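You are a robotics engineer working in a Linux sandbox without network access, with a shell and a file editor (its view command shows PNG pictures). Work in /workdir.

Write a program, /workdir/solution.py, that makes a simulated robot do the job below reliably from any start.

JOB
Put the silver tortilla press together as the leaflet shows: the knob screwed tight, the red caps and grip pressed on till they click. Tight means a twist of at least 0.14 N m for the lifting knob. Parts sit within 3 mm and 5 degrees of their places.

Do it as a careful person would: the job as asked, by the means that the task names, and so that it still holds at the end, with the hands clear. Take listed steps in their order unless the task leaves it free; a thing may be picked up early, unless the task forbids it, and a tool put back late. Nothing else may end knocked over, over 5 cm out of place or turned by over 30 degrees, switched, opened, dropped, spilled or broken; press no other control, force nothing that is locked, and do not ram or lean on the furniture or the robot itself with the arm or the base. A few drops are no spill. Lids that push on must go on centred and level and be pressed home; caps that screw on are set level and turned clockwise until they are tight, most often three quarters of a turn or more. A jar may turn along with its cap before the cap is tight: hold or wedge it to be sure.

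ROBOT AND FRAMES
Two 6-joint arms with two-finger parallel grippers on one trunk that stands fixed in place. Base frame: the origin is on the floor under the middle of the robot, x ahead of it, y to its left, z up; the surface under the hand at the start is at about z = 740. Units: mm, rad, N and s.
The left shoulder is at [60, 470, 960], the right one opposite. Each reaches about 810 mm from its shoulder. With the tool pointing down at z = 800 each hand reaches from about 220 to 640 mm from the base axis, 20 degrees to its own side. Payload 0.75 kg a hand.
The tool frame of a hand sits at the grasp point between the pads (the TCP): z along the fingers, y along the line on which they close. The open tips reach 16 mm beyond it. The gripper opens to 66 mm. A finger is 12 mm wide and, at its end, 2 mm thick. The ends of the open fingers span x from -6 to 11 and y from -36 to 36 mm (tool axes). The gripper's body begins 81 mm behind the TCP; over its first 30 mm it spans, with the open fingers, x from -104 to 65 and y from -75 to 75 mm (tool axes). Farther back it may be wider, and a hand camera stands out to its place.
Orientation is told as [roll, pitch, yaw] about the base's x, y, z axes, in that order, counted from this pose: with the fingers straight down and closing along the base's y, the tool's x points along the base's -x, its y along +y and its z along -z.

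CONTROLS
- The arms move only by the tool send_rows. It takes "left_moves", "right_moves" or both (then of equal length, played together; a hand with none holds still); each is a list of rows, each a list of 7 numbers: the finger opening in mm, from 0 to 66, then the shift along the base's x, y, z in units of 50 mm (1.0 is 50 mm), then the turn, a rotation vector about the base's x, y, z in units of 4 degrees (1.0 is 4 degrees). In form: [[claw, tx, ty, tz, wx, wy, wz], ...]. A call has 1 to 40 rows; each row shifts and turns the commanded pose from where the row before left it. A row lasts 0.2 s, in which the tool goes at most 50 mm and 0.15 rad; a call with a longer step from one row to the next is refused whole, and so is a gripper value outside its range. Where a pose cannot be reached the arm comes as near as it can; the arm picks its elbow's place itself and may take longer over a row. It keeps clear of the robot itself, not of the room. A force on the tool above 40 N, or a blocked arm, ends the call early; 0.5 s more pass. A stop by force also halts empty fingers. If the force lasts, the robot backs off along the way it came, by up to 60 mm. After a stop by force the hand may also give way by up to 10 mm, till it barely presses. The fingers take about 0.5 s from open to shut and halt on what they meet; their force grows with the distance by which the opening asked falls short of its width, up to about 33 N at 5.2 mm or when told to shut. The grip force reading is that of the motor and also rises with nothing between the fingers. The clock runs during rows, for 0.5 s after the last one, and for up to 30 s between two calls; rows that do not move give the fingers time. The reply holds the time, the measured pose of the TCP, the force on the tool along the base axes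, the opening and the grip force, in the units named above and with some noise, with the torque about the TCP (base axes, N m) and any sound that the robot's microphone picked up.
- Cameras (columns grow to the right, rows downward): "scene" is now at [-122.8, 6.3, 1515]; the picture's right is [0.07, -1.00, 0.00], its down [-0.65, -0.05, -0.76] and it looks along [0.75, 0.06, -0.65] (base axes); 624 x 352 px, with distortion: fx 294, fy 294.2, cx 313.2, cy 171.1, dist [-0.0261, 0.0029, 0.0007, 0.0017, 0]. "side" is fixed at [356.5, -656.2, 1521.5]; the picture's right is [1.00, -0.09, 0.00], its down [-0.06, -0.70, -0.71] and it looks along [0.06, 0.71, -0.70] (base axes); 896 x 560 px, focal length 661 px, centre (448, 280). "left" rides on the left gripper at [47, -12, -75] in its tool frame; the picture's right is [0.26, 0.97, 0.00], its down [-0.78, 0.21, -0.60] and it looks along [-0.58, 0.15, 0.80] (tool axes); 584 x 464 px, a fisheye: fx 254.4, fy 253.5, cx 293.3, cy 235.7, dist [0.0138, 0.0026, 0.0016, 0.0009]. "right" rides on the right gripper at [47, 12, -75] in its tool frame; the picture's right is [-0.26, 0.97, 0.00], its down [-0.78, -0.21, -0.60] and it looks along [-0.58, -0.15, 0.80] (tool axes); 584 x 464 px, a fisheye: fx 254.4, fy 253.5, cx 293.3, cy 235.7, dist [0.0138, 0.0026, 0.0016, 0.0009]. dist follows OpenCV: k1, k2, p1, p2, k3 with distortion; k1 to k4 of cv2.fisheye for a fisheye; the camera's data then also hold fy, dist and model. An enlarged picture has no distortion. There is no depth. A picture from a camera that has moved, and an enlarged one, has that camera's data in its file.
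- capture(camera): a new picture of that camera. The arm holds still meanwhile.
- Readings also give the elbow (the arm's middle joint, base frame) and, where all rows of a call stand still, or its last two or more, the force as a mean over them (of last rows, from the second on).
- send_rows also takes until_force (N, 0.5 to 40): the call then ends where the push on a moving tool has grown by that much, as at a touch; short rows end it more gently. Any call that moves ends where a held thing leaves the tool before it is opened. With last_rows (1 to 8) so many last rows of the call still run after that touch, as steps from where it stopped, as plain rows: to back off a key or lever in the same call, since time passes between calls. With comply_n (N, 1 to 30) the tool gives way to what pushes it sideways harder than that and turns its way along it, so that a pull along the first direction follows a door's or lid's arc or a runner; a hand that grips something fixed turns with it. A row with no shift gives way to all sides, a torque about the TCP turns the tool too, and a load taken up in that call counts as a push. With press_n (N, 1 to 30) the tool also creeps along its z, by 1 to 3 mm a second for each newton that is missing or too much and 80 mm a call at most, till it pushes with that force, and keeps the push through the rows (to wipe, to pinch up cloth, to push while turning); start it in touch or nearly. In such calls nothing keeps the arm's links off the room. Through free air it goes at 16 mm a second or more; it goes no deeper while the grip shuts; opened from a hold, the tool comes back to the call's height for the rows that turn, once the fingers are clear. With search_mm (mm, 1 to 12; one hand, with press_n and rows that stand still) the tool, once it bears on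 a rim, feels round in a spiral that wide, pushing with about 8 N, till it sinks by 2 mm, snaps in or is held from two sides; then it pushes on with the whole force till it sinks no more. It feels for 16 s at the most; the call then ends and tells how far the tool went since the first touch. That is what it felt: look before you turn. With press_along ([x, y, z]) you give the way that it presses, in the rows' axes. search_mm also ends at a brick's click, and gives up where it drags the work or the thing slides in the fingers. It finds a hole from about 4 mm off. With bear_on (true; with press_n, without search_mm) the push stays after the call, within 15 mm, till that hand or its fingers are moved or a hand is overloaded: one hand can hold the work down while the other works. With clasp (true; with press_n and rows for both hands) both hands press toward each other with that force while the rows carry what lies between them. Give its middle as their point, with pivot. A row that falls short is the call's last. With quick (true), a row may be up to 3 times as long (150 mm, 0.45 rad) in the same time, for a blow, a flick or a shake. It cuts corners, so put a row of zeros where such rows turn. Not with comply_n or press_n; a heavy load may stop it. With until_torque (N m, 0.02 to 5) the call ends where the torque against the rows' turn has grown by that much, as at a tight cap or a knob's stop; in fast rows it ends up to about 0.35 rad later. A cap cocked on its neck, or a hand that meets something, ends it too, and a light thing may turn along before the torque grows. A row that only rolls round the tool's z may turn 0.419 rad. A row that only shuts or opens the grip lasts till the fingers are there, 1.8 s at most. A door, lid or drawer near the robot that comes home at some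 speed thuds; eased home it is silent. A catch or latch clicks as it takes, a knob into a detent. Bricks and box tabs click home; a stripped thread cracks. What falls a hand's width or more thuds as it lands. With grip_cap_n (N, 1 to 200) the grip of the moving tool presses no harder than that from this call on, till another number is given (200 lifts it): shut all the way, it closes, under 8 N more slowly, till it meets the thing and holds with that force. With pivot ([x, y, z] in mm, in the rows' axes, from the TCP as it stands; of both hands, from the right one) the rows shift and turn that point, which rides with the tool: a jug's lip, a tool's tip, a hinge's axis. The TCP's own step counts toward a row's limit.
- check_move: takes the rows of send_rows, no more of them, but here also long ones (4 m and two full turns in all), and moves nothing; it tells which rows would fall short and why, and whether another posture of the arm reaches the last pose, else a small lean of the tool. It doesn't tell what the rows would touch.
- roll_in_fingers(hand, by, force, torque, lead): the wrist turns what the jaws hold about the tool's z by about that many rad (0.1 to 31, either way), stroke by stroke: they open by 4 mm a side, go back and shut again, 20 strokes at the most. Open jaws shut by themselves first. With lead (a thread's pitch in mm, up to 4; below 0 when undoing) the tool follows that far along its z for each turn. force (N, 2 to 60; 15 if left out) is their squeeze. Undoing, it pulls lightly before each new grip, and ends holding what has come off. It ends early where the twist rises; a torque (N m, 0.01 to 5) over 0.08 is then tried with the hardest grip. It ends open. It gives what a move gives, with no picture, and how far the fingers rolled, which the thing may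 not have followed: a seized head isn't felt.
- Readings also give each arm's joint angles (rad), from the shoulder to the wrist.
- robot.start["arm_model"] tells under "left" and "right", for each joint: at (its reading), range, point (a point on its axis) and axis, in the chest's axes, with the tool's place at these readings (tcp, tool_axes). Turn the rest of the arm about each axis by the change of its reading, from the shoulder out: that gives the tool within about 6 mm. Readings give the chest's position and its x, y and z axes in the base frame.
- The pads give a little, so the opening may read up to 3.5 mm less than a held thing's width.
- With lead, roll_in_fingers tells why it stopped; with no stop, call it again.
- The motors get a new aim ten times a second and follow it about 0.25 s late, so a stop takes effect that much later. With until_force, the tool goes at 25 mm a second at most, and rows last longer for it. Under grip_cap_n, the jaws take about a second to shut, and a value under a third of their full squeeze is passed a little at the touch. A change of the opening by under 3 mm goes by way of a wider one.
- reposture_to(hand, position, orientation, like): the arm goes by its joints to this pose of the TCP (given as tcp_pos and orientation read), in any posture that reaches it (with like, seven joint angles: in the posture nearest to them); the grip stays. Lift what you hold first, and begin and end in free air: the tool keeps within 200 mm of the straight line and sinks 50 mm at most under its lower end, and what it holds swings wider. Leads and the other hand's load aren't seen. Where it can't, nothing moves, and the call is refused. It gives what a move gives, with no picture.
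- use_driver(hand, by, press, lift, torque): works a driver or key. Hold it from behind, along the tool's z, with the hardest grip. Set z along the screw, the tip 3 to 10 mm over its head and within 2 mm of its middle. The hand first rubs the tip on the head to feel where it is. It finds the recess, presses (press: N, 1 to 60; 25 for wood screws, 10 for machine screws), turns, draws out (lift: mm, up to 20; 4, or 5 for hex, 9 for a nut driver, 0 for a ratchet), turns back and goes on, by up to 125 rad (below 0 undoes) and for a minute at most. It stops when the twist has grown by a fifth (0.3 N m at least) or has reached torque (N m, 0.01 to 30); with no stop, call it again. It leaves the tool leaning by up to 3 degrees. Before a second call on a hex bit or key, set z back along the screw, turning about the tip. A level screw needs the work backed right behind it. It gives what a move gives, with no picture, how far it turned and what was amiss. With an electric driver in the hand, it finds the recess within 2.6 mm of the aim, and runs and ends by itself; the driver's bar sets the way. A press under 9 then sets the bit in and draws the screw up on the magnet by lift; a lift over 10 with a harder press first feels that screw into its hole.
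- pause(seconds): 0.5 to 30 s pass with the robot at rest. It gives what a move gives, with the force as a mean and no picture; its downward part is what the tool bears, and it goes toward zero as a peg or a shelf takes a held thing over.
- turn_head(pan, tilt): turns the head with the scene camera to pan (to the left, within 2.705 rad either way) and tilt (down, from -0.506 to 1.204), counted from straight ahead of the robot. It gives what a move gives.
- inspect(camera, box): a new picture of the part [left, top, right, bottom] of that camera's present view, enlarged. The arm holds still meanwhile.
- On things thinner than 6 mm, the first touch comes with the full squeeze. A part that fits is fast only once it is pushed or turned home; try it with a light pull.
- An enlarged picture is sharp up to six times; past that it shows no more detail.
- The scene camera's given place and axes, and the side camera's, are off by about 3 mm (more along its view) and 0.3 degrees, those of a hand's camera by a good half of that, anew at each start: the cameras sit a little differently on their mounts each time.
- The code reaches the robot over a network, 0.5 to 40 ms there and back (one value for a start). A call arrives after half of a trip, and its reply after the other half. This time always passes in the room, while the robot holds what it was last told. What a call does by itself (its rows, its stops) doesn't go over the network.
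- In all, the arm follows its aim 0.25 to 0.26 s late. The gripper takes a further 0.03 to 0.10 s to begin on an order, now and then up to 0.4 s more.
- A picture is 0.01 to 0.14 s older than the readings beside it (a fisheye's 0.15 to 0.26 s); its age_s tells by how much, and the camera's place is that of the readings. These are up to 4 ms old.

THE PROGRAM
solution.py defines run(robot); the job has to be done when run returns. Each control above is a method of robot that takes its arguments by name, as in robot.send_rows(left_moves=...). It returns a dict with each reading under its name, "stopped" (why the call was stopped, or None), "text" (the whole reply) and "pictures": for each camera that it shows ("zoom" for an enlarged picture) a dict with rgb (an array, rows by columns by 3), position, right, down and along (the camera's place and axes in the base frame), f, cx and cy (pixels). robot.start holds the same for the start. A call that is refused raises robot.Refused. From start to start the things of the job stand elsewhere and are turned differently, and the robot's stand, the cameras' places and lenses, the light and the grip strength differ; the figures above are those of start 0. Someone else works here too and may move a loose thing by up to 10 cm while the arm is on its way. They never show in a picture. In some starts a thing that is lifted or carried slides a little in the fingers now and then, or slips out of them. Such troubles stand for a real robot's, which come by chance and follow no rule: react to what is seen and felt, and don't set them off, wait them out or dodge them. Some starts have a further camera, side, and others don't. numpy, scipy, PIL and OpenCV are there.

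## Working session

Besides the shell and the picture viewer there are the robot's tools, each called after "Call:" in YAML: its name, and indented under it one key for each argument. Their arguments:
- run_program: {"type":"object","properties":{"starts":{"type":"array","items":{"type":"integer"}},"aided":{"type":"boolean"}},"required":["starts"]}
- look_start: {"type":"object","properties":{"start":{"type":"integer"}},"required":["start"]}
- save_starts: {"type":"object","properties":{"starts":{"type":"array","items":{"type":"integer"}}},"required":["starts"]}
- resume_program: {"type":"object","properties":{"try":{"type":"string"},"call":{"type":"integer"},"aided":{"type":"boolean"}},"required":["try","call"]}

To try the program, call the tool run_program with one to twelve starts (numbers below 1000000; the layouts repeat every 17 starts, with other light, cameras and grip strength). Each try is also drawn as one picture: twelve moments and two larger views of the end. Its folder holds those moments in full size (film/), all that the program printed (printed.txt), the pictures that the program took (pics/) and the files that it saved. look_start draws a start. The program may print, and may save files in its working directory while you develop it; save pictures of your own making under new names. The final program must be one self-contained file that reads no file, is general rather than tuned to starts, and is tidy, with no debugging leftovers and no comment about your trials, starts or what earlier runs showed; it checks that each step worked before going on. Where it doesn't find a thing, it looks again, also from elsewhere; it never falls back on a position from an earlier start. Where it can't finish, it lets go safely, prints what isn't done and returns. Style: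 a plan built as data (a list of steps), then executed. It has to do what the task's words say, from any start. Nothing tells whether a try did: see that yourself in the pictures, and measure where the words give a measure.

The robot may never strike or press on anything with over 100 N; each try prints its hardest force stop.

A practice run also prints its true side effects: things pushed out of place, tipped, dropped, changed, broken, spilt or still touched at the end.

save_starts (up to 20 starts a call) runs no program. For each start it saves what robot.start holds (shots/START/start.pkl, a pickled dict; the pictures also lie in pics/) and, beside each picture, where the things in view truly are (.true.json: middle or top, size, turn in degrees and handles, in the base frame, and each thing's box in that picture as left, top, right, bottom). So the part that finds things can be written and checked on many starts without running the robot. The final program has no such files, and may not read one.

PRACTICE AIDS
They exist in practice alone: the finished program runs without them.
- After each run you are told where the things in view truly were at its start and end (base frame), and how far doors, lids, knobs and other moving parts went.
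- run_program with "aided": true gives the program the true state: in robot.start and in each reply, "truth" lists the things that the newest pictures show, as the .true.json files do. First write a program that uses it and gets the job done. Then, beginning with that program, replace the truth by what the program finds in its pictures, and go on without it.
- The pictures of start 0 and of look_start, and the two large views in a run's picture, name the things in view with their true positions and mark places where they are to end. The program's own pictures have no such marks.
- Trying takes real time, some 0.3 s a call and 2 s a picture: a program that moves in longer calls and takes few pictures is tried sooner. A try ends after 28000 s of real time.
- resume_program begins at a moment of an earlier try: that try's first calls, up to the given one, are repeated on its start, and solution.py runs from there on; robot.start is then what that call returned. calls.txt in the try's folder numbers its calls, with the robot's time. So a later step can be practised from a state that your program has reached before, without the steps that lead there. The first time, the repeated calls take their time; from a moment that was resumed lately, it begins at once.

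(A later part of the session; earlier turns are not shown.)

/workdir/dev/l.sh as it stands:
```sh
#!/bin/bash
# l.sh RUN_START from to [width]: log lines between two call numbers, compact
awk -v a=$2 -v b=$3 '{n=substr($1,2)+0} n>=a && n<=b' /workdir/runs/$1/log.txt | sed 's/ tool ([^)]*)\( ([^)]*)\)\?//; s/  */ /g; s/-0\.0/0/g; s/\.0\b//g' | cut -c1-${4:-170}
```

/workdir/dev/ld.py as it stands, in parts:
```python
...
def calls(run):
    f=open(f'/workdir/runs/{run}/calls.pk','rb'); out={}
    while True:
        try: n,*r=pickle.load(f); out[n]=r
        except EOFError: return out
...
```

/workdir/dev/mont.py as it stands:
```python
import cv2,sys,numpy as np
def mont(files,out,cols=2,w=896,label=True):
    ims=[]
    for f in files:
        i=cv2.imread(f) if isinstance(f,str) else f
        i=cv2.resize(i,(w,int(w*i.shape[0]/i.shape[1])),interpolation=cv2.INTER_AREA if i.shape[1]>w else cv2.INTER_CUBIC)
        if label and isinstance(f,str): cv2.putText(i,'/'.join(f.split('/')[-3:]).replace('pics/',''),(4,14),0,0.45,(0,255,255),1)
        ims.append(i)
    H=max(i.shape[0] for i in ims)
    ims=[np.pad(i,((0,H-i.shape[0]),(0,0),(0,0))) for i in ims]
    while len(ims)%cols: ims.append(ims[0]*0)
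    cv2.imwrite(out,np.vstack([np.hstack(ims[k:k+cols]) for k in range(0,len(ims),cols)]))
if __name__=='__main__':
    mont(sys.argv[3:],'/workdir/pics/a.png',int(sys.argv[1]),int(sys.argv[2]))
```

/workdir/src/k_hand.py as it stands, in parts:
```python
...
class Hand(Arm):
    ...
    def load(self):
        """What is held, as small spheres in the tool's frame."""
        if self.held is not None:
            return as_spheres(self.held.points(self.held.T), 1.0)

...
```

View /workdir/pics/a.png

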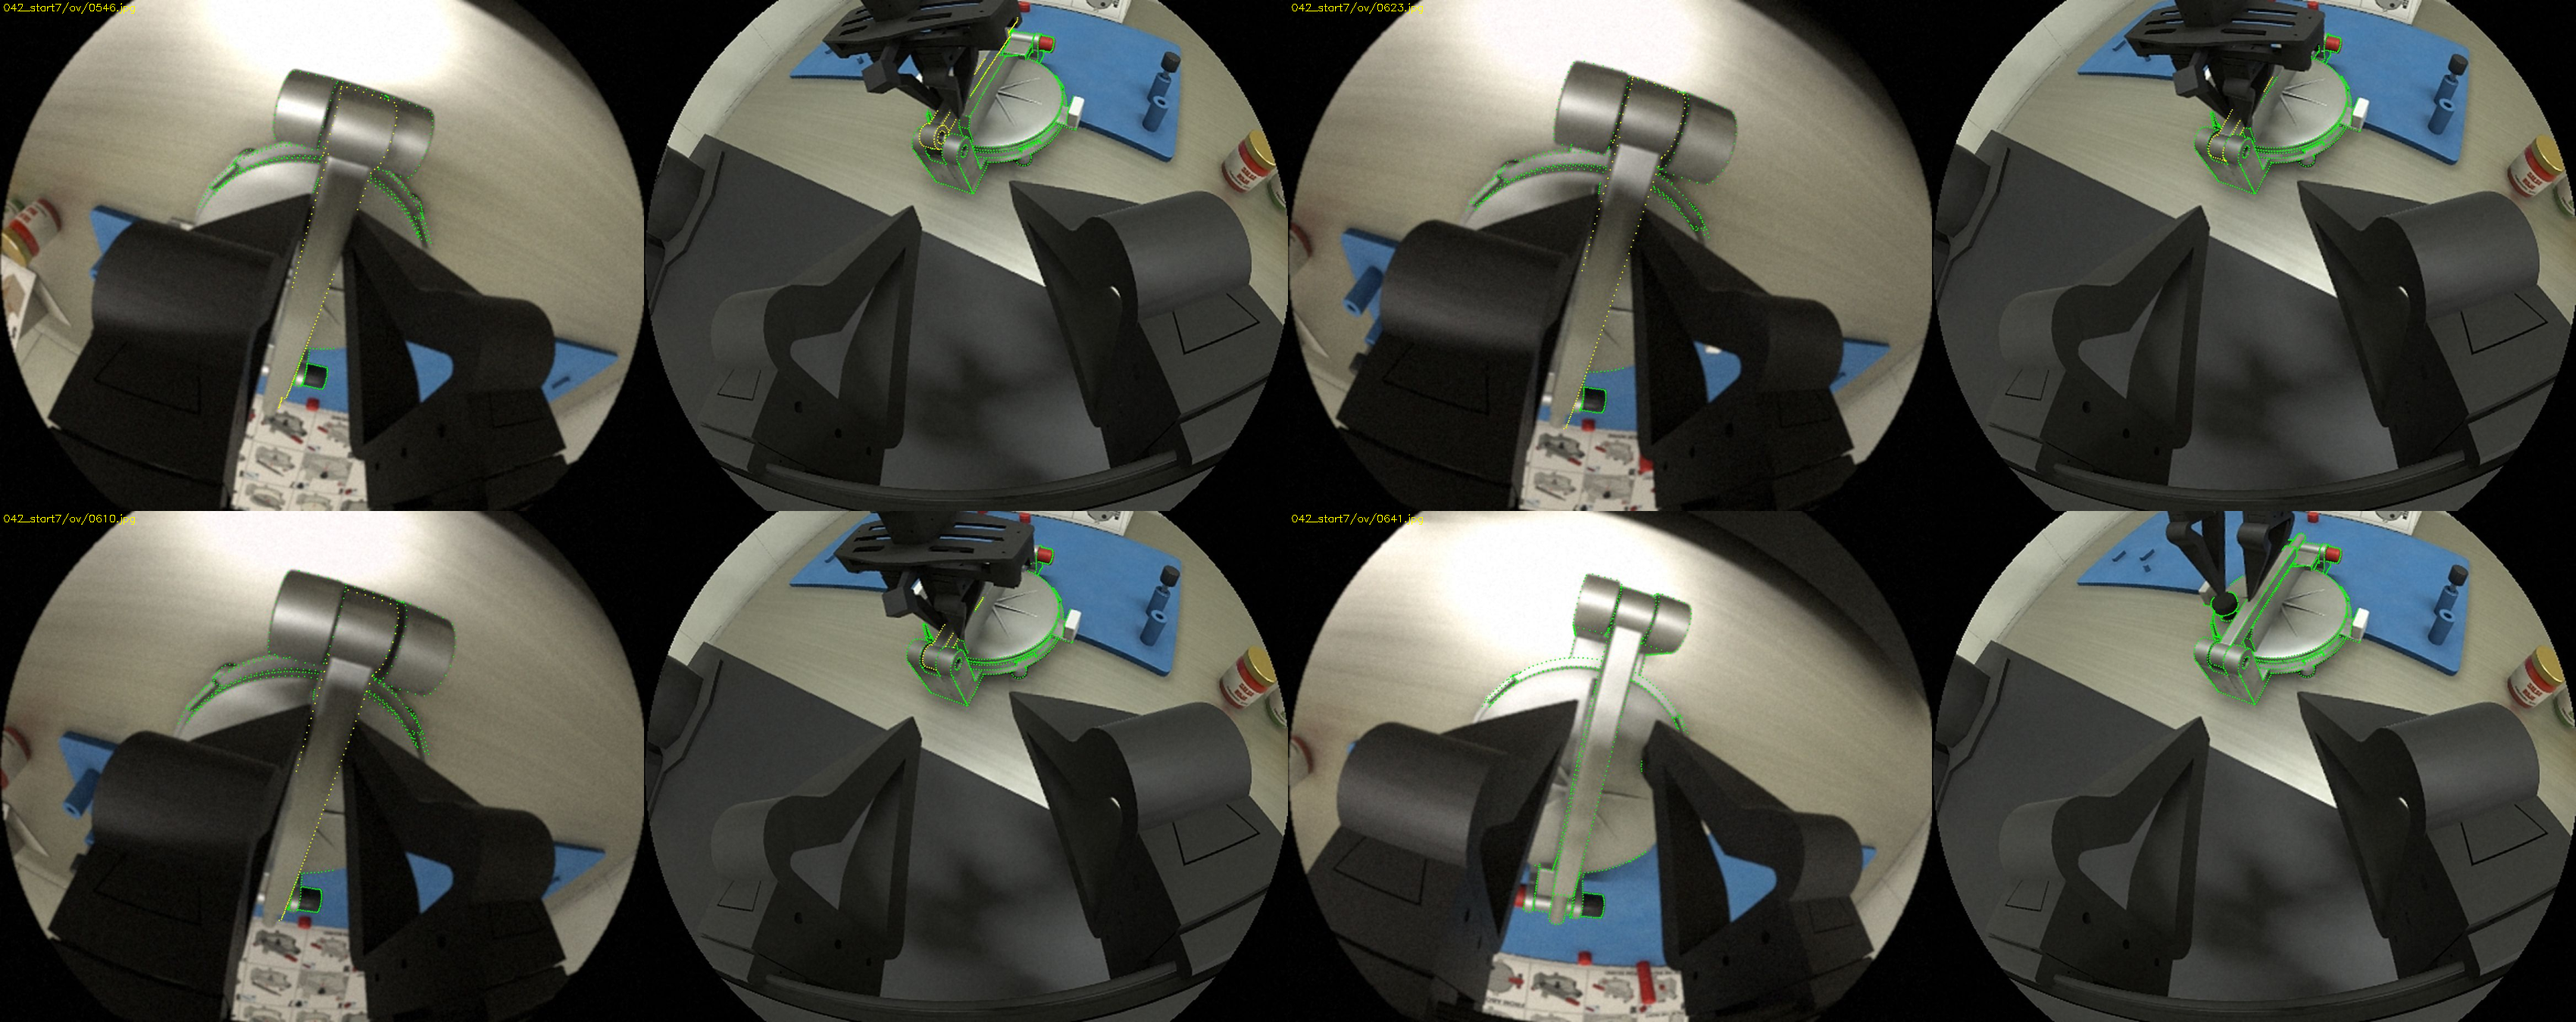

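```bash
cd /workdir; cat dev/c.py; python3 dev/c.py 042_start7 772 786; grep -c pop runs/042_start*/log.txt; grep -B6 -A4 'heard: pop' runs/042_start{3,5,13}/log.txt | cut -c1-160
```

```text
"""c.py RUN a b : readings of calls"""
import sys,pickle,numpy as np
np.set_printoptions(precision=2,suppress=True,linewidth=200)
def calls(run):
    f=open(f'/workdir/runs/{run}/calls.pk','rb'); out={}
    while True:
        try: n,name,k,r=pickle.load(f); out[n]=(name,k,r)
        except EOFError: return out
if __name__=='__main__':
    C=calls(sys.argv[1])
    for n in range(int(sys.argv[2]),int(sys.argv[3])+1):
        name,k,r=C[n]
        for s in ('left','right'):
            if s+'_moves' in k: print(n,s[0],len(k[s+'_moves']),'claw',k[s+'_moves'][-1][0],np.round(r[s+'_tcp_pos'],1),np.degrees(r[s+'_orientation']).round(),'F',np.array(r[s+'_contact_force']),'w',r[s+'_gripper_width'],'q',np.delete(r[s+'_joint angles'],2) if len(sys.argv)>4 else '')
774 l 2 claw 0.0 [260.8 128.8 822.9] [ -7. -18. -92.] F [-2.5  7.3  3.5] w 20.5 q 
774 r 2 claw 0.0 [260.3  52.1 814.9] [ -27.   43. -104.] F [-4.2 -5.9  1. ] w 21.0 q 
775 l 2 claw 0.0 [260.8 128.7 822.9] [ -7. -18. -92.] F [-2.8 12.3  3.2] w 20.5 q 
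775 r 2 claw 0.0 [260.1  52.8 815.3] [ -27.   43. -104.] F [-4.9 -9.9  0.6] w 21.0 q 
776 l 2 claw 0.0 [260.8 128.7 822.9] [ -7. -18. -92.] F [0.5 2.1 5.9] w 20.5 q 
776 r 2 claw 0.0 [260.1  52.7 815.1] [ -27.   43. -104.] F [-1.1 -1.1  1. ] w 21.0 q 
780 r 2 claw 0.0 [260.   52.6 815.2] [ -27.   43. -105.] F [-1.1  1.7 -2.9] w 21.0 q 
781 r 1 claw 35.8 [260.   52.6 815.3] [ -27.   43. -104.] F [-1.7 -1.2  0.8] w 36.0 q 
782 r 4 claw 35.8 [274.8  20.2 843.1] [ -27.   43. -105.] F [ 4.6  4.5 -2.7] w 36.0 q 
783 l 2 claw 0.0 [260.8 128.5 822.8] [ -6. -18. -92.] F [0.1 2.4 3.7] w 20.5 q 
784 l 1 claw 35.8 [261.7 127.9 822.8] [ -6. -18. -92.] F [-1.1  1.2 -1.3] w 35.5 q 
785 l 3 claw 35.8 [268.6 137.9 865.9] [ -6. -18. -93.] F [-1.1 -0.2 -3.6] w 35.5 q 
runs/042_start13/log.txt:0
runs/042_start3/log.txt:1
runs/042_start5/log.txt:0
runs/042_start7/log.txt:1
runs/042_start3/log.txt-[403 552/994]   squeeze 6 -> (0.3 0.2 0.2) clicked False
runs/042_start3/log.txt-[404 552/996]   squeeze 9 -> (0.3 0.3 0.1) clicked False
runs/042_start3/log.txt-[405 553/998]   squeeze 12 -> (0.2 0.4 0.0) clicked False
runs/042_start3/log.txt-[406 554/1000]   squeeze 15 -> (0.2 0.6 -0.1) clicked False
runs/042_start3/log.txt-[407 555/1003]   ! send_rows stopped: None heard: snap 
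runs/042_start3/log.txt-[407 555/1003]   squeeze 18 -> (-0.4 0.5 -1.1) clicked True
runs/042_start3/log.txt:[408 556/1006]   ! send_rows stopped: None heard: pop 
runs/042_start3/log.txt-[408 556/1006]   squeeze 0 -> (-0.8 0.3 -1.0) clicked True
runs/042_start3/log.txt-[411 557/1011]    look lr 3 ok base:0.62/280 upper:0.60/243 lower:0.64/95 pin:0.58/61 cap:0.63/48 (0.5 0.4 -0.3) (-0.0 0.1 -0.8) tool (1
runs/042_start3/log.txt-[411 557/1011]     error (-0.2 -0.1 -1.4) mid (-0.1 -0.1 -1.4) base (375,-53,740 y89 t0)
runs/042_start3/log.txt-[420 565/1026]    look lr 15 ok base:0.57/422 upper:0.61/324 lower:0.59/91 pin:0.68/108 cap:0.73/95 (-1.0 -1.1 1.5) tool (2.6 -1.8 -3.8 
```

```bash
cd /workdir; python3 - <<'P'
import pickle
f=open('runs/042_start7/calls.pk','rb')
while True:
    try: n,name,k,r=pickle.load(f)
    except EOFError: break
    if n in (775,781,783): print(n,name,{a:(b if len(str(b))<200 else '...') for a,b in k.items()}, '\n', [l for l in r['text'].split('\n') if 'heard' in l or 'sound' in l])
P
dev/l.sh 042_start7 350 395 135 | grep -v -E 'look . 3 ok|look lr 3 ok|look rl 3 ok'; dev/l.sh 042_start3 390 422 135 | grep -v -E 'look . 3 ok|look lr 3 ok|look rl 3 ok'
```

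```text
775 send_rows {'right_moves': [[0.0, -0.020283116204482213, 0.05399479499444169, 0.061395993698558866, 0.10992434292574393, -0.003987241197055558, -0.0064254865809719825], [0.0, 0.0, 0.0, 0.0, 0.0, 0.0, 0.0]], 'left_moves': [[0.0, 0.0029982174719543763, -0.07110631218559206, 0.049387214722264615, -0.14455643471151827, -0.04934595763348047, 0.021508505645521984], [0.0, 0.0, 0.0, 0.0, 0.0, 0.0, 0.0]]} 
 ['heard: snap']
781 send_rows {'right_moves': [[35.8, 0, 0, 0, 0, 0, 0]]} 
 ['heard: pop']
783 send_rows {'left_moves': [[0.0, 0.030671015608384096, -0.04866944946157616, 0.10259723760904763, -0.15374037994333503, -0.12828492245015366, 0.06696471520863216], [0.0, 0.0, 0.0, 0.0, 0.0, 0.0, 0.0]]} 
 ['heard: snap']
[350 514/925] look rl 32 ok base:0.61/312 upper:0.65/273 lower:0.73/90 pin:0.57/54 cap:0.81/38 (-0.9 -0.3 0.3) (8.5 5.3 5) slip(-0.3 -0
[350 514/925] error (5.9 -4.3 31.5) mid (5.6 -4.1 31.5) base (377,101,746 y-90 t6)
[352 518/934] steer (0 0 17.5) -> (-1 0.3 17.1)
[355 519/940] error (-0.8 0.1 20.8) mid (-0.6 0.1 20.8) base (377,102,746 y-90 t6)
[360 524/954] steer (0 0 14.5) -> (-0.3 -1.1 15.5)
[361 526/958] push (0 0 5.5) -> (-2.2 -1.1 9.5)
[362 527/961] push (0 0 1) -> (-3 -1.7 6.9)
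[365 528/967] error (-1.1 -1.5 9.2) mid (-1.9 -1.5 9.2) base (377,103,746 y-90 t6)
[370 534/980] steer (0 0 13.2) -> (-1 1.2 13.5)
[371 535/984] push (0 0 3.5) -> (1.7 -0.5 5.4)
[372 536/986] push (0 0 1) -> (1.7 -1.3 1.4)
[375 537/993] error (0.3 -1 -0.2) mid (-0.4 -0.9 -0.2) base (377,103,746 y-90 t6)
[376 539/996] ! send_rows stopped: None heard: snap 
[376 539/996] squeeze 3 -> (0.7 -0.9 -0.9) clicked True
[377 540/999] squeeze 0 -> (0.8 -0.8 -0.9) clicked True
[380 541/1005] error (0.8 -0.6 -0.7) mid (-0.1 -0.5 -0.8) base (377,103,746 y-90 t6)
[389 548/1023] look rl 15 ok base:0.59/435 upper:0.61/409 lower:0.71/104 pin:0.68/65 cap:0.84/97 (0.4 -1.6 0.3) 
[389 548/1024] left; misfits upper(1.2 0.7) lower(0.2 0.3) pin(0.7 0.9) cap(0.4 0.1)
[389 548/1024] STEP 5 set the knob on its stud
[390 554/1028] take left knob (353,384,740 y6 t0) s0 c0.3
[394 559/1036] look l 32 ok knob:0.89/64 (-3.2 -1.5 -0.1) 
[391 541/967] error (-0.2 -1.5 17.9) mid (-0.5 -1.7 17.9) base (374,-53,740 y89 t0)
[396 546/978] steer (0 0 14.5) -> (1.4 -0.2 13.3)
[397 547/981] push (0 0 3.3) -> (-1.5 0.7 7.9)
[398 548/983] push (0 0 1) -> (-0.8 0.7 2.9)
[401 549/988] error (-0.7 0.3 1.9) mid (0.3 0.6 1.9) base (374,-53,740 y89 t0)
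[402 550/991] squeeze 3 -> (0 -0.1 0.7) clicked False
[403 552/994] squeeze 6 -> (0.3 0.2 0.2) clicked False
[404 552/996] squeeze 9 -> (0.3 0.3 0.1) clicked False
[405 553/998] squeeze 12 -> (0.2 0.4 0) clicked False
[406 554/1000] squeeze 15 -> (0.2 0.6 -0.1) clicked False
[407 555/1003] ! send_rows stopped: None heard: snap 
[407 555/1003] squeeze 18 -> (-0.4 0.5 -1.1) clicked True
[408 556/1006] ! send_rows stopped: None heard: pop 
[408 556/1006] squeeze 0 -> (-0.8 0.3 -1) clicked True
[411 557/1011] error (-0.2 -0.1 -1.4) mid (-0.1 -0.1 -1.4) base (375,-53,740 y89 t0)
[420 565/1026] look lr 15 ok base:0.57/422 upper:0.61/324 lower:0.59/91 pin:0.68/108 cap:0.73/95 (-1 -1.1 1.5) 
[420 565/1026] left; misfits upper(0.7 0.3) lower(2.6 0.9) pin(1.3 0.2) cap(1.1 0.1)
[420 565/1026] STEP 5 set the knob on its stud
[421 572/1031] take right knob (418,-271,740 y25 t0) s0 c0.3
```

```bash
cd /workdir; python3 dev/c.py 042_start3 397 417; python3 dev/c.py 042_start7 371 386; grep -h -E 'squeeze|heard' runs/042_start{13,5}/log.txt | cut -c1-100 | grep -v torque
```

```text
397 l 4 claw 0.0 [265.7  -2.4 786.3] [18. 32. 96.] F [-2.5 11.4  3.9] w 19.6 q 
398 l 3 claw 0.0 [265.7  -7.4 786.8] [17. 32. 96.] F [-3.4  6.4  2.5] w 19.6 q 
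402 l 2 claw 0.0 [265.3  -9.  787.4] [18. 32. 96.] F [-2.1  4.   0.7] w 19.6 q 
402 r 2 claw 0.0 [265.4 -89.4 799.6] [ -0. -12.  90.] F [-3.9 -9.6  3.5] w 20.4 q 
403 l 2 claw 0.0 [265.5  -9.5 787.7] [18. 32. 96.] F [-1.3  8.9  0.3] w 19.6 q 
403 r 2 claw 0.0 [265.5 -88.9 799.7] [ -0. -12.  90.] F [ -2.3 -11.6   2.9] w 20.4 q 
404 l 2 claw 0.0 [265.7  -9.6 787.7] [17. 32. 96.] F [ 1.1 13.2  0.8] w 19.6 q 
404 r 2 claw 0.0 [265.5 -88.8 799.7] [ -1. -12.  90.] F [ -1.4 -15.6   3.2] w 20.4 q 
405 l 2 claw 0.0 [265.8  -9.7 787.6] [17. 32. 96.] F [-1.1 17.  -1.4] w 19.6 q 
405 r 2 claw 0.0 [265.5 -88.7 799.7] [ -1. -12.  90.] F [ -6.4 -24.    0.6] w 20.4 q 
406 l 2 claw 0.0 [265.9  -9.8 787.6] [18. 32. 96.] F [-1.  20.  -2.5] w 19.6 q 
406 r 2 claw 0.0 [265.5 -88.1 799.9] [ -1. -12.  90.] F [ -4.1 -22.9  -1.3] w 20.4 q 
407 l 2 claw 0.0 [265.8 -10.8 787. ] [18. 32. 96.] F [-3.  22.2 -4.2] w 19.6 q 
407 r 2 claw 0.0 [265.3 -85.4 800.7] [ -1. -12.  90.] F [ -4.5 -22.1  -0.9] w 20.4 q 
408 l 2 claw 0.0 [265.7 -10.7 786.5] [17. 32. 96.] F [0.8 1.6 2.1] w 19.6 q 
408 r 2 claw 0.0 [265.3 -85.4 800.8] [ -1. -12.  90.] F [-0.6  0.3  0.6] w 20.4 q 
412 l 2 claw 0.0 [265.5  -9.2 785.8] [17. 32. 96.] F [-1.4  2.   0.5] w 19.6 q 
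413 l 1 claw 35.8 [265.5  -9.2 785.9] [17. 32. 96.] F [-0.4 -0.6 -1.3] w 35.6 q 
414 l 4 claw 35.8 [275.9  16.2 821.5] [17. 32. 96.] F [ 3.3 -4.3 -3.4] w 35.6 q 
415 r 2 claw 0.0 [265.1 -86.2 800.4] [ -1. -12.  90.] F [-1.1 -1.3 -2.1] w 20.4 q 
416 r 1 claw 35.8 [264.9 -86.2 800.7] [ -1. -12.  90.] F [-1.3 -2.5 -2. ] w 35.6 q 
417 r 4 claw 35.8 [265.2 -93.3 849.1] [ -1. -12.  90.] F [ 2.9  4.8 -2.4] w 35.6 q 
371 r 5 claw 0.0 [480.6  62.6 804.8] [-14. -43. 104.] F [-5.8 -6.1  2.2] w 20.0 q 
372 r 2 claw 0.0 [481.3  66.6 804.8] [-14. -43. 104.] F [-7.8 -7.6  2.3] w 19.9 q 
376 l 2 claw 0.0 [481.5 138.2 810.6] [-8. 16. 84.] F [1.6 2.  0.4] w 20.5 q 
376 r 2 claw 0.0 [481.3  67.4 805.2] [-14. -43. 105.] F [ -7.  -10.7   4.6] w 19.9 q 
377 l 2 claw 0.0 [481.5 138.3 810.5] [-8. 16. 84.] F [0.6 2.6 1. ] w 20.5 q 
377 r 2 claw 0.0 [481.2  67.4 805.2] [-15. -43. 105.] F [-3.5 -7.5  4.9] w 19.9 q 
381 r 2 claw 0.0 [481.   67.3 805.4] [-14. -43. 104.] F [-2.9 -2.8 -1.9] w 19.9 q 
382 r 1 claw 35.8 [481.1  67.4 805.7] [-14. -43. 104.] F [-3.2 -3.7  0.5] w 35.9 q 
383 r 4 claw 35.8 [475.9  35.5 834.8] [-14. -42. 104.] F [ 6.3  5.4 -3.1] w 35.9 q 
384 l 2 claw 0.0 [481.4 138.2 810.7] [-8. 16. 84.] F [ 0.   1.2 -0.5] w 20.5 q 
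385 l 1 claw 35.8 [481.4 138.1 810.8] [-8. 16. 84.] F [ 1.3 -1.3 -0.6] w 35.5 q 
386 l 4 claw 35.8 [477.5 148.1 856.4] [-8. 16. 84.] F [ 5.2 -4.  -2.3] w 35.5 q 
[563 769/1406]   ! send_rows stopped: None heard: snap 
[563 769/1406]   squeeze 3 -> (1.7 0.1 1.0) clicked True
[564 770/1408]   squeeze 0 -> (1.7 -0.1 0.5) clicked True
[508 656/1138]   squeeze 3 -> (1.4 0.8 -0.0) clicked False
[509 657/1140]   squeeze 6 -> (1.4 0.7 -0.2) clicked False
[510 658/1142]   squeeze 9 -> (1.4 0.8 -0.3) clicked False
[511 659/1144]   squeeze 12 -> (1.0 1.4 -0.6) clicked False
[512 660/1147]   ! send_rows stopped: None heard: snap 
[512 660/1147]   squeeze 15 -> (0.9 2.2 -2.7) clicked True
[513 661/1149]   squeeze 0 -> (0.5 1.9 -2.4) clicked True
```

```bash
cd /workdir; dev/l.sh 042_start3 551 800 120 | grep -v -E 'look . 3 ok|look lr 3 ok|look rl 3 ok' | awk '!/push/ || NR<400' | cut -d' ' -f1,3- | tr '\n' ';' | sed 's/ base ([^)]*)//g' | cut -c1-7000
```

```text
[551 look r 15 ok base:0.54/281 upper:0.59/250 lower:0.59/87 pin:0.67/56 knob:0.86/64 cap:0.71/37 (0.1 -2.3 -0;[551 STEP 7 centre the upper plate;[551 STEP 8 lay the lever between the tall ears;[552 take left lever (550,432,771 y-179 t1) s0 c0.3;[556 look l 32 ok lever:0.71/154 (-2.5 0.7 4.7) ;[562 pinched w13.2 off (-0.1 -0.5 0.4 -0.2 0.1 0.1);[565 put (250,20,751 y-60 t1);[577 look l 32 ok lever:0.56/153 (-2.1 -1.6 -0.6) ;[578 take right lever (251,20,749 y-60 t1) s0 c0.9;[583 look r 32 ok lever:0.64/153 (-4.2 -2.7 -3.4) ;[590 pinched w13.2 off (0 -0.2 1 -0.2 0.1 -0.1);[604 look rl 32 ok base:0.47/519 upper:0.53/403 lower:0.73/141 lever:0.67/339 pin:0.75/45 knob:0.51/122 cap:0.;[604 error (7.6 -5.7 69.4) mid (4 -6 75.3);[609 steer (4 0 35) -> (4.9 -2 43.3);[612 error (3.2 -2.7 44.8) mid (4.4 -2.7 43.3);[617 steer (4 0 29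) -> (3.5 1 29.7);[618 push (4 0 20.5) -> (4.9 -0.7 26);[619 push (-6 0 16.5) -> (-1.3 0.7 22.4);[620 push (-4 0 12) -> (-0.4 0.7 18.6);[623 error (-1.7 -0.1 17.9) mid (-2.5 -0.1 18.1);[624 push (0 0 6) -> (0.1 -2.2 11.4);[627 error (0.3 -1.3 9.5) mid (-0.4 -1.3 10);[633 push (0 0 -4) -> (0.3 -1.2 1.2);[636 error (0.6 -1.4 -0.2) mid (1.3 -1.4 0.9);[637 push (0 0 3.5) -> (0.6 -1.4 4.7);[640 error (0.4 -1 5.2) mid (0.8 -1 5.5);[646 push (0 0 -4) -> (0.9 -4.8 11.5);[649 error (0.1 -4.7 11.9) mid (2 -4.7 10.6);[650 push (0 0 3.5) -> (0.3 -3.3 11.9);[653 error (0.1 -3.2 12.5) mid (1.2 -3.2 11.2);[659 push (0 0 -4) -> (0.2 -3 6.7);[662 error (0.5 -3.1 6) mid (1.2 -3.1 5.8);[663 push (0 0 3.5) -> (0.4 -1.7 8.7);[664 push (0 0 -4) -> (0.6 -2.8 5.5);[670 look rl 15 ok base:0.52/564 upper:0.44/314 lower:0.75/106 lever:0.55/402 pin:0.67/33 knob:0.54/53 cap:0.7;[670 left; misfits upper(1.1 0.7) lower(0.9 0.2) lever(0.9 1.2) pin(1.2 0.4) knob(3.2 0.1) cap(0.6 0.1);[670 STEP 9 push a pin through the lever;[671 take right pin (572,-282,752 y-10 t1) s-48 c0.4;[675 look r 32 ok pin:0.63/68 (1.3 -6.9 -1.2) ;[683 pinched w20.6 off (0.5 0.5 -0.1 0.1 0.2 -0.3);[693 look rl 32 ok base:0.51/520 upper:0.57/271 lower:0.72/139 lever:0.59/221 pin:0.52/193 pin:0.67/74 knob:0.;[693 error (9 -8 94.5) mid (6.6 -10.3 94.3);[696 steer (0 0 66) -> (-0.6 1.1 66.7);[699 error (-5.4 -5.7 68.2) mid (-2.6 -2.6 68);[702 steer (0 0 63) -> (-0.1 0.2 63.1);[703 push (0 0 53.1) -> (-2.3 -1.2 57.7);[704 push (0 0 47.7) -> (-4.1 -2.9 55.6);[707 error (-3.6 -0.9 59.5) mid (-3.5 0.3 59.4);[710 steer (0 0 63) -> (0.4 0.1 62.9);[711 push (0 0 52.9) -> (0.7 -2.6 59.9);[714 error (1.4 -2.7 60.2) mid (1.4 -2.2 60.2);[719 steer (1.7 0 63) -> (3 -0.2 62.2);[720 push (1.7 0 52.2) -> (-1.9 -1.2 59.6);[723 error (-2.4 -1.1 59.5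) mid (-2.1 -0.7 59.5);[728 steer (-1.7 0 63) -> (1.1 -1.2 62.5);[729 push (-1.7 0 52.5) -> (-6.4 -2 59.4);[732 error (-3.1 0 59.7) mid (-4.5 -0.7 59.7);[737 steer (0 1.7 63) -> (1.1 1.3 63);[738 push (0 1.7 53) -> (-4.6 0.2 59.7);[741 error (-6.5 -1.2 60) mid (-5.5 -0.2 60);[746 steer (0 -1.7 63) -> (-1.2 -1.6 64.1);[747 push (0 -1.7 54.1) -> (-1.5 -2 60.2);[750 error (-1.1 -1.2 60) mid (-1.1 -1.5 60);[755 steer (2.2 2.2 63) -> (0.9 4 63);[756 push (2.2 2.2 53) -> (-0.1 0.7 59.6);[759 error (-2.3 -0.6 60.3) mid (-0.9 0.4 60.3);[764 steer (-2.2 -2.2 63) -> (-2.5 -1.8 63.8);[765 push (-2.2 -2.2 53.8) -> (-2.8 -4.7 59.8);[768 error (-1.4 -5.2 60.2) mid (-1.9 -5.3 60.2);[773 steer (2.2 -2.2 63) -> (2.1 -2.2 63.1);[774 push (2.2 -2.2 53.1) -> (3.9 -3.7 59.2);[777 error (5.6 -2 55.1) mid (5 -1.9 55.1);[782 steer (-2.2 2.2 59.1) -> (-2.7 2.6 59.5);[783 push (-2.2 2.2 49.5) -> (-5.4 -0.6 56.4);[786 error (-2.2 1.8 59.4) mid (-3.8 1.9 59.4);[786 TROUBLE the pin does not slide home @ slip_in insert;[788 put (360,-231,744 y-30 t83);[798 look r 32 ok pin:0.65/116 (-4.7 -2.4 5.7) ;
```

```bash
cd /workdir; python3 dev/c.py 042_start3 640 668 q | cut -c1-140; python3 dev/c.py 042_start3 700 712 q| cut -c1-140; python3 dev/mont.py 2 1000 runs/042_start3/ov/0649.jpg runs/042_start3/ov/0670.jpg runs/042_start3/ov/0707.jpg runs/042_start3/ov/0714.jpg
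```

```text
641 r 2 claw 0.0 [455.6 -55.9 839.1] [  3.   3. 178.] F [-1.6 -5.4 -3.6] w 13.2 q [ 0.83  0.95  0.78 -0.07  1.42 -2.27]
642 r 2 claw 0.0 [455.4 -56.2 839.6] [  3.   3. 178.] F [ 9.4  8.7 -3.1] w 13.2 q [ 0.83  0.95  0.79 -0.07  1.42 -2.27]
643 r 2 claw 0.0 [450.3 -56.3 835.7] [  4.   1. 179.] F [-5.4 -6.9 -0.9] w 13.2 q [ 0.84  0.95  0.78 -0.06  1.44 -2.27]
644 r 2 claw 0.0 [452.6 -56.1 835.8] [  4.   2. 179.] F [-4.7 -4.8 -0.5] w 13.2 q [ 0.84  0.97  0.76 -0.07  1.45 -2.27]
645 r 2 claw 0.0 [457.4 -55.6 842.6] [  4.   2. 178.] F [-4.7 -7.9 -4.2] w 13.2 q [ 0.83  0.97  0.73 -0.07  1.46 -2.26]
646 r 7 claw 0.0 [457.7 -55.3 841.4] [  3.   3. 178.] F [6.7 3.4 0.9] w 13.2 q [ 0.83  0.96  0.75 -0.07  1.44 -2.26]
650 r 4 claw 0.0 [456.3 -55.4 841.5] [  3.   3. 178.] F [10.1  6.  -2.1] w 13.2 q [ 0.83  0.95  0.76 -0.07  1.44 -2.27]
654 r 3 claw 0.0 [455.5 -55.7 841.8] [  3.   3. 178.] F [ 7.8  5.9 -2.4] w 13.2 q [ 0.83  0.94  0.79 -0.07  1.42 -2.27]
655 r 2 claw 0.0 [454.7 -55.7 841.7] [  2.   2. 178.] F [ 1.2 -2.2  2.1] w 13.2 q [ 0.83  0.94  0.79 -0.06  1.42 -2.28]
656 r 2 claw 0.0 [452.3 -55.6 833.6] [  3.   1. 179.] F [-6.2 -9.2  0.7] w 13.2 q [ 0.83  0.96  0.79 -0.05  1.42 -2.29]
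657 r 2 claw 0.0 [451.6 -55.6 834.2] [  3.   1. 179.] F [ -8.  -11.2  -2. ] w 13.2 q [ 0.83  0.96  0.77 -0.06  1.44 -2.28]
658 r 2 claw 0.0 [451.9 -55.7 834.3] [  3.   1. 179.] F [-0.1 -1.6 -4.6] w 13.2 q [ 0.83  0.96  0.77 -0.06  1.44 -2.28]
659 r 4 claw 0.0 [456.1 -55.5 836.2] [  3.   2. 178.] F [ 8.   5.  -0.8] w 13.2 q [ 0.83  0.96  0.77 -0.06  1.43 -2.28]
663 r 2 claw 0.0 [454.8 -55.6 838.9] [  3.   2. 178.] F [ 3.9  1.4 -4.3] w 13.2 q [ 0.83  0.96  0.76 -0.06  1.44 -2.28]
664 r 6 claw 0.0 [455.9 -55.4 835.4] [  3.   2. 178.] F [-4.7 -7.  -1. ] w 13.2 q [ 0.83  0.96  0.78 -0.06  1.42 -2.27]
665 r 2 claw 0.0 [456.5 -55.5 839.3] [  3.   2. 178.] F [-5.2 -8.3 -4.2] w 13.2 q [ 0.83  0.96  0.76 -0.06  1.44 -2.28]
666 r 1 claw 27.8 [457.2 -53.6 842.3] [  3.   2. 179.] F [-3.1 -4.6 -0.3] w 28.4 q [ 0.83  0.96  0.75 -0.06  1.44 -2.28]
667 r 4 claw 27.8 [459.5 -50.3 897.9] [  2.   2. 179.] F [-1.9 -3.1 -3. ] w 28.4 q [ 0.83  0.95  0.58 -0.05  1.61 -2.29]
700 r 3 claw 0.0 [ 473.7 -154.   821.6] [  1. -47.  88.] F [-4.7 -1.   1.7] w 20.6 q [ 0.39  0.65  1.68  1.15  0.84 -1.99]
701 r 2 claw 0.0 [ 474.5 -153.1  822.4] [  1. -47.  88.] F [-5.  -2.2  1.5] w 20.6 q [ 0.39  0.65  1.67  1.15  0.84 -1.99]
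702 r 2 claw 0.0 [ 475.2 -153.1  822.7] [  1. -47.  89.] F [-4.3 -2.8  2.1] w 20.6 q [ 0.39  0.65  1.67  1.14  0.84 -1.98]
703 r 4 claw 0.0 [ 476.1 -147.7  820.6] [  1. -47.  89.] F [-4.9 -8.1  1.4] w 20.6 q [ 0.4   0.66  1.66  1.15  0.82 -1.98]
704 r 5 claw 0.0 [ 477.4 -145.5  819.2] [  0. -47.  88.] F [-5.8 -9.9  2.5] w 20.6 q [ 0.41  0.66  1.66  1.15  0.81 -1.97]
708 r 2 claw 0.0 [ 474.9 -148.2  820.9] [  1. -47.  89.] F [-4.8 -1.4  0.6] w 20.6 q [ 0.4   0.66  1.65  1.13  0.85 -1.97]
709 r 2 claw 0.0 [ 477.8 -149.1  822.4] [  1. -47.  90.] F [-5.7 -1.9  0.4] w 20.6 q [ 0.4   0.66  1.64  1.11  0.85 -1.96]
710 r 2 claw 0.0 [ 478.6 -148.9  823. ] [  1. -47.  89.] F [-6.2 -2.1  1.4] w 20.6 q [ 0.4   0.67  1.63  1.11  0.85 -1.95]
711 r 4 claw 0.0 [ 480.7 -145.9  823.6] [  1. -46.  89.] F [ -7.1 -10.3   1.9] w 20.6 q [ 0.4   0.67  1.62  1.1   0.85 -1.93]
```

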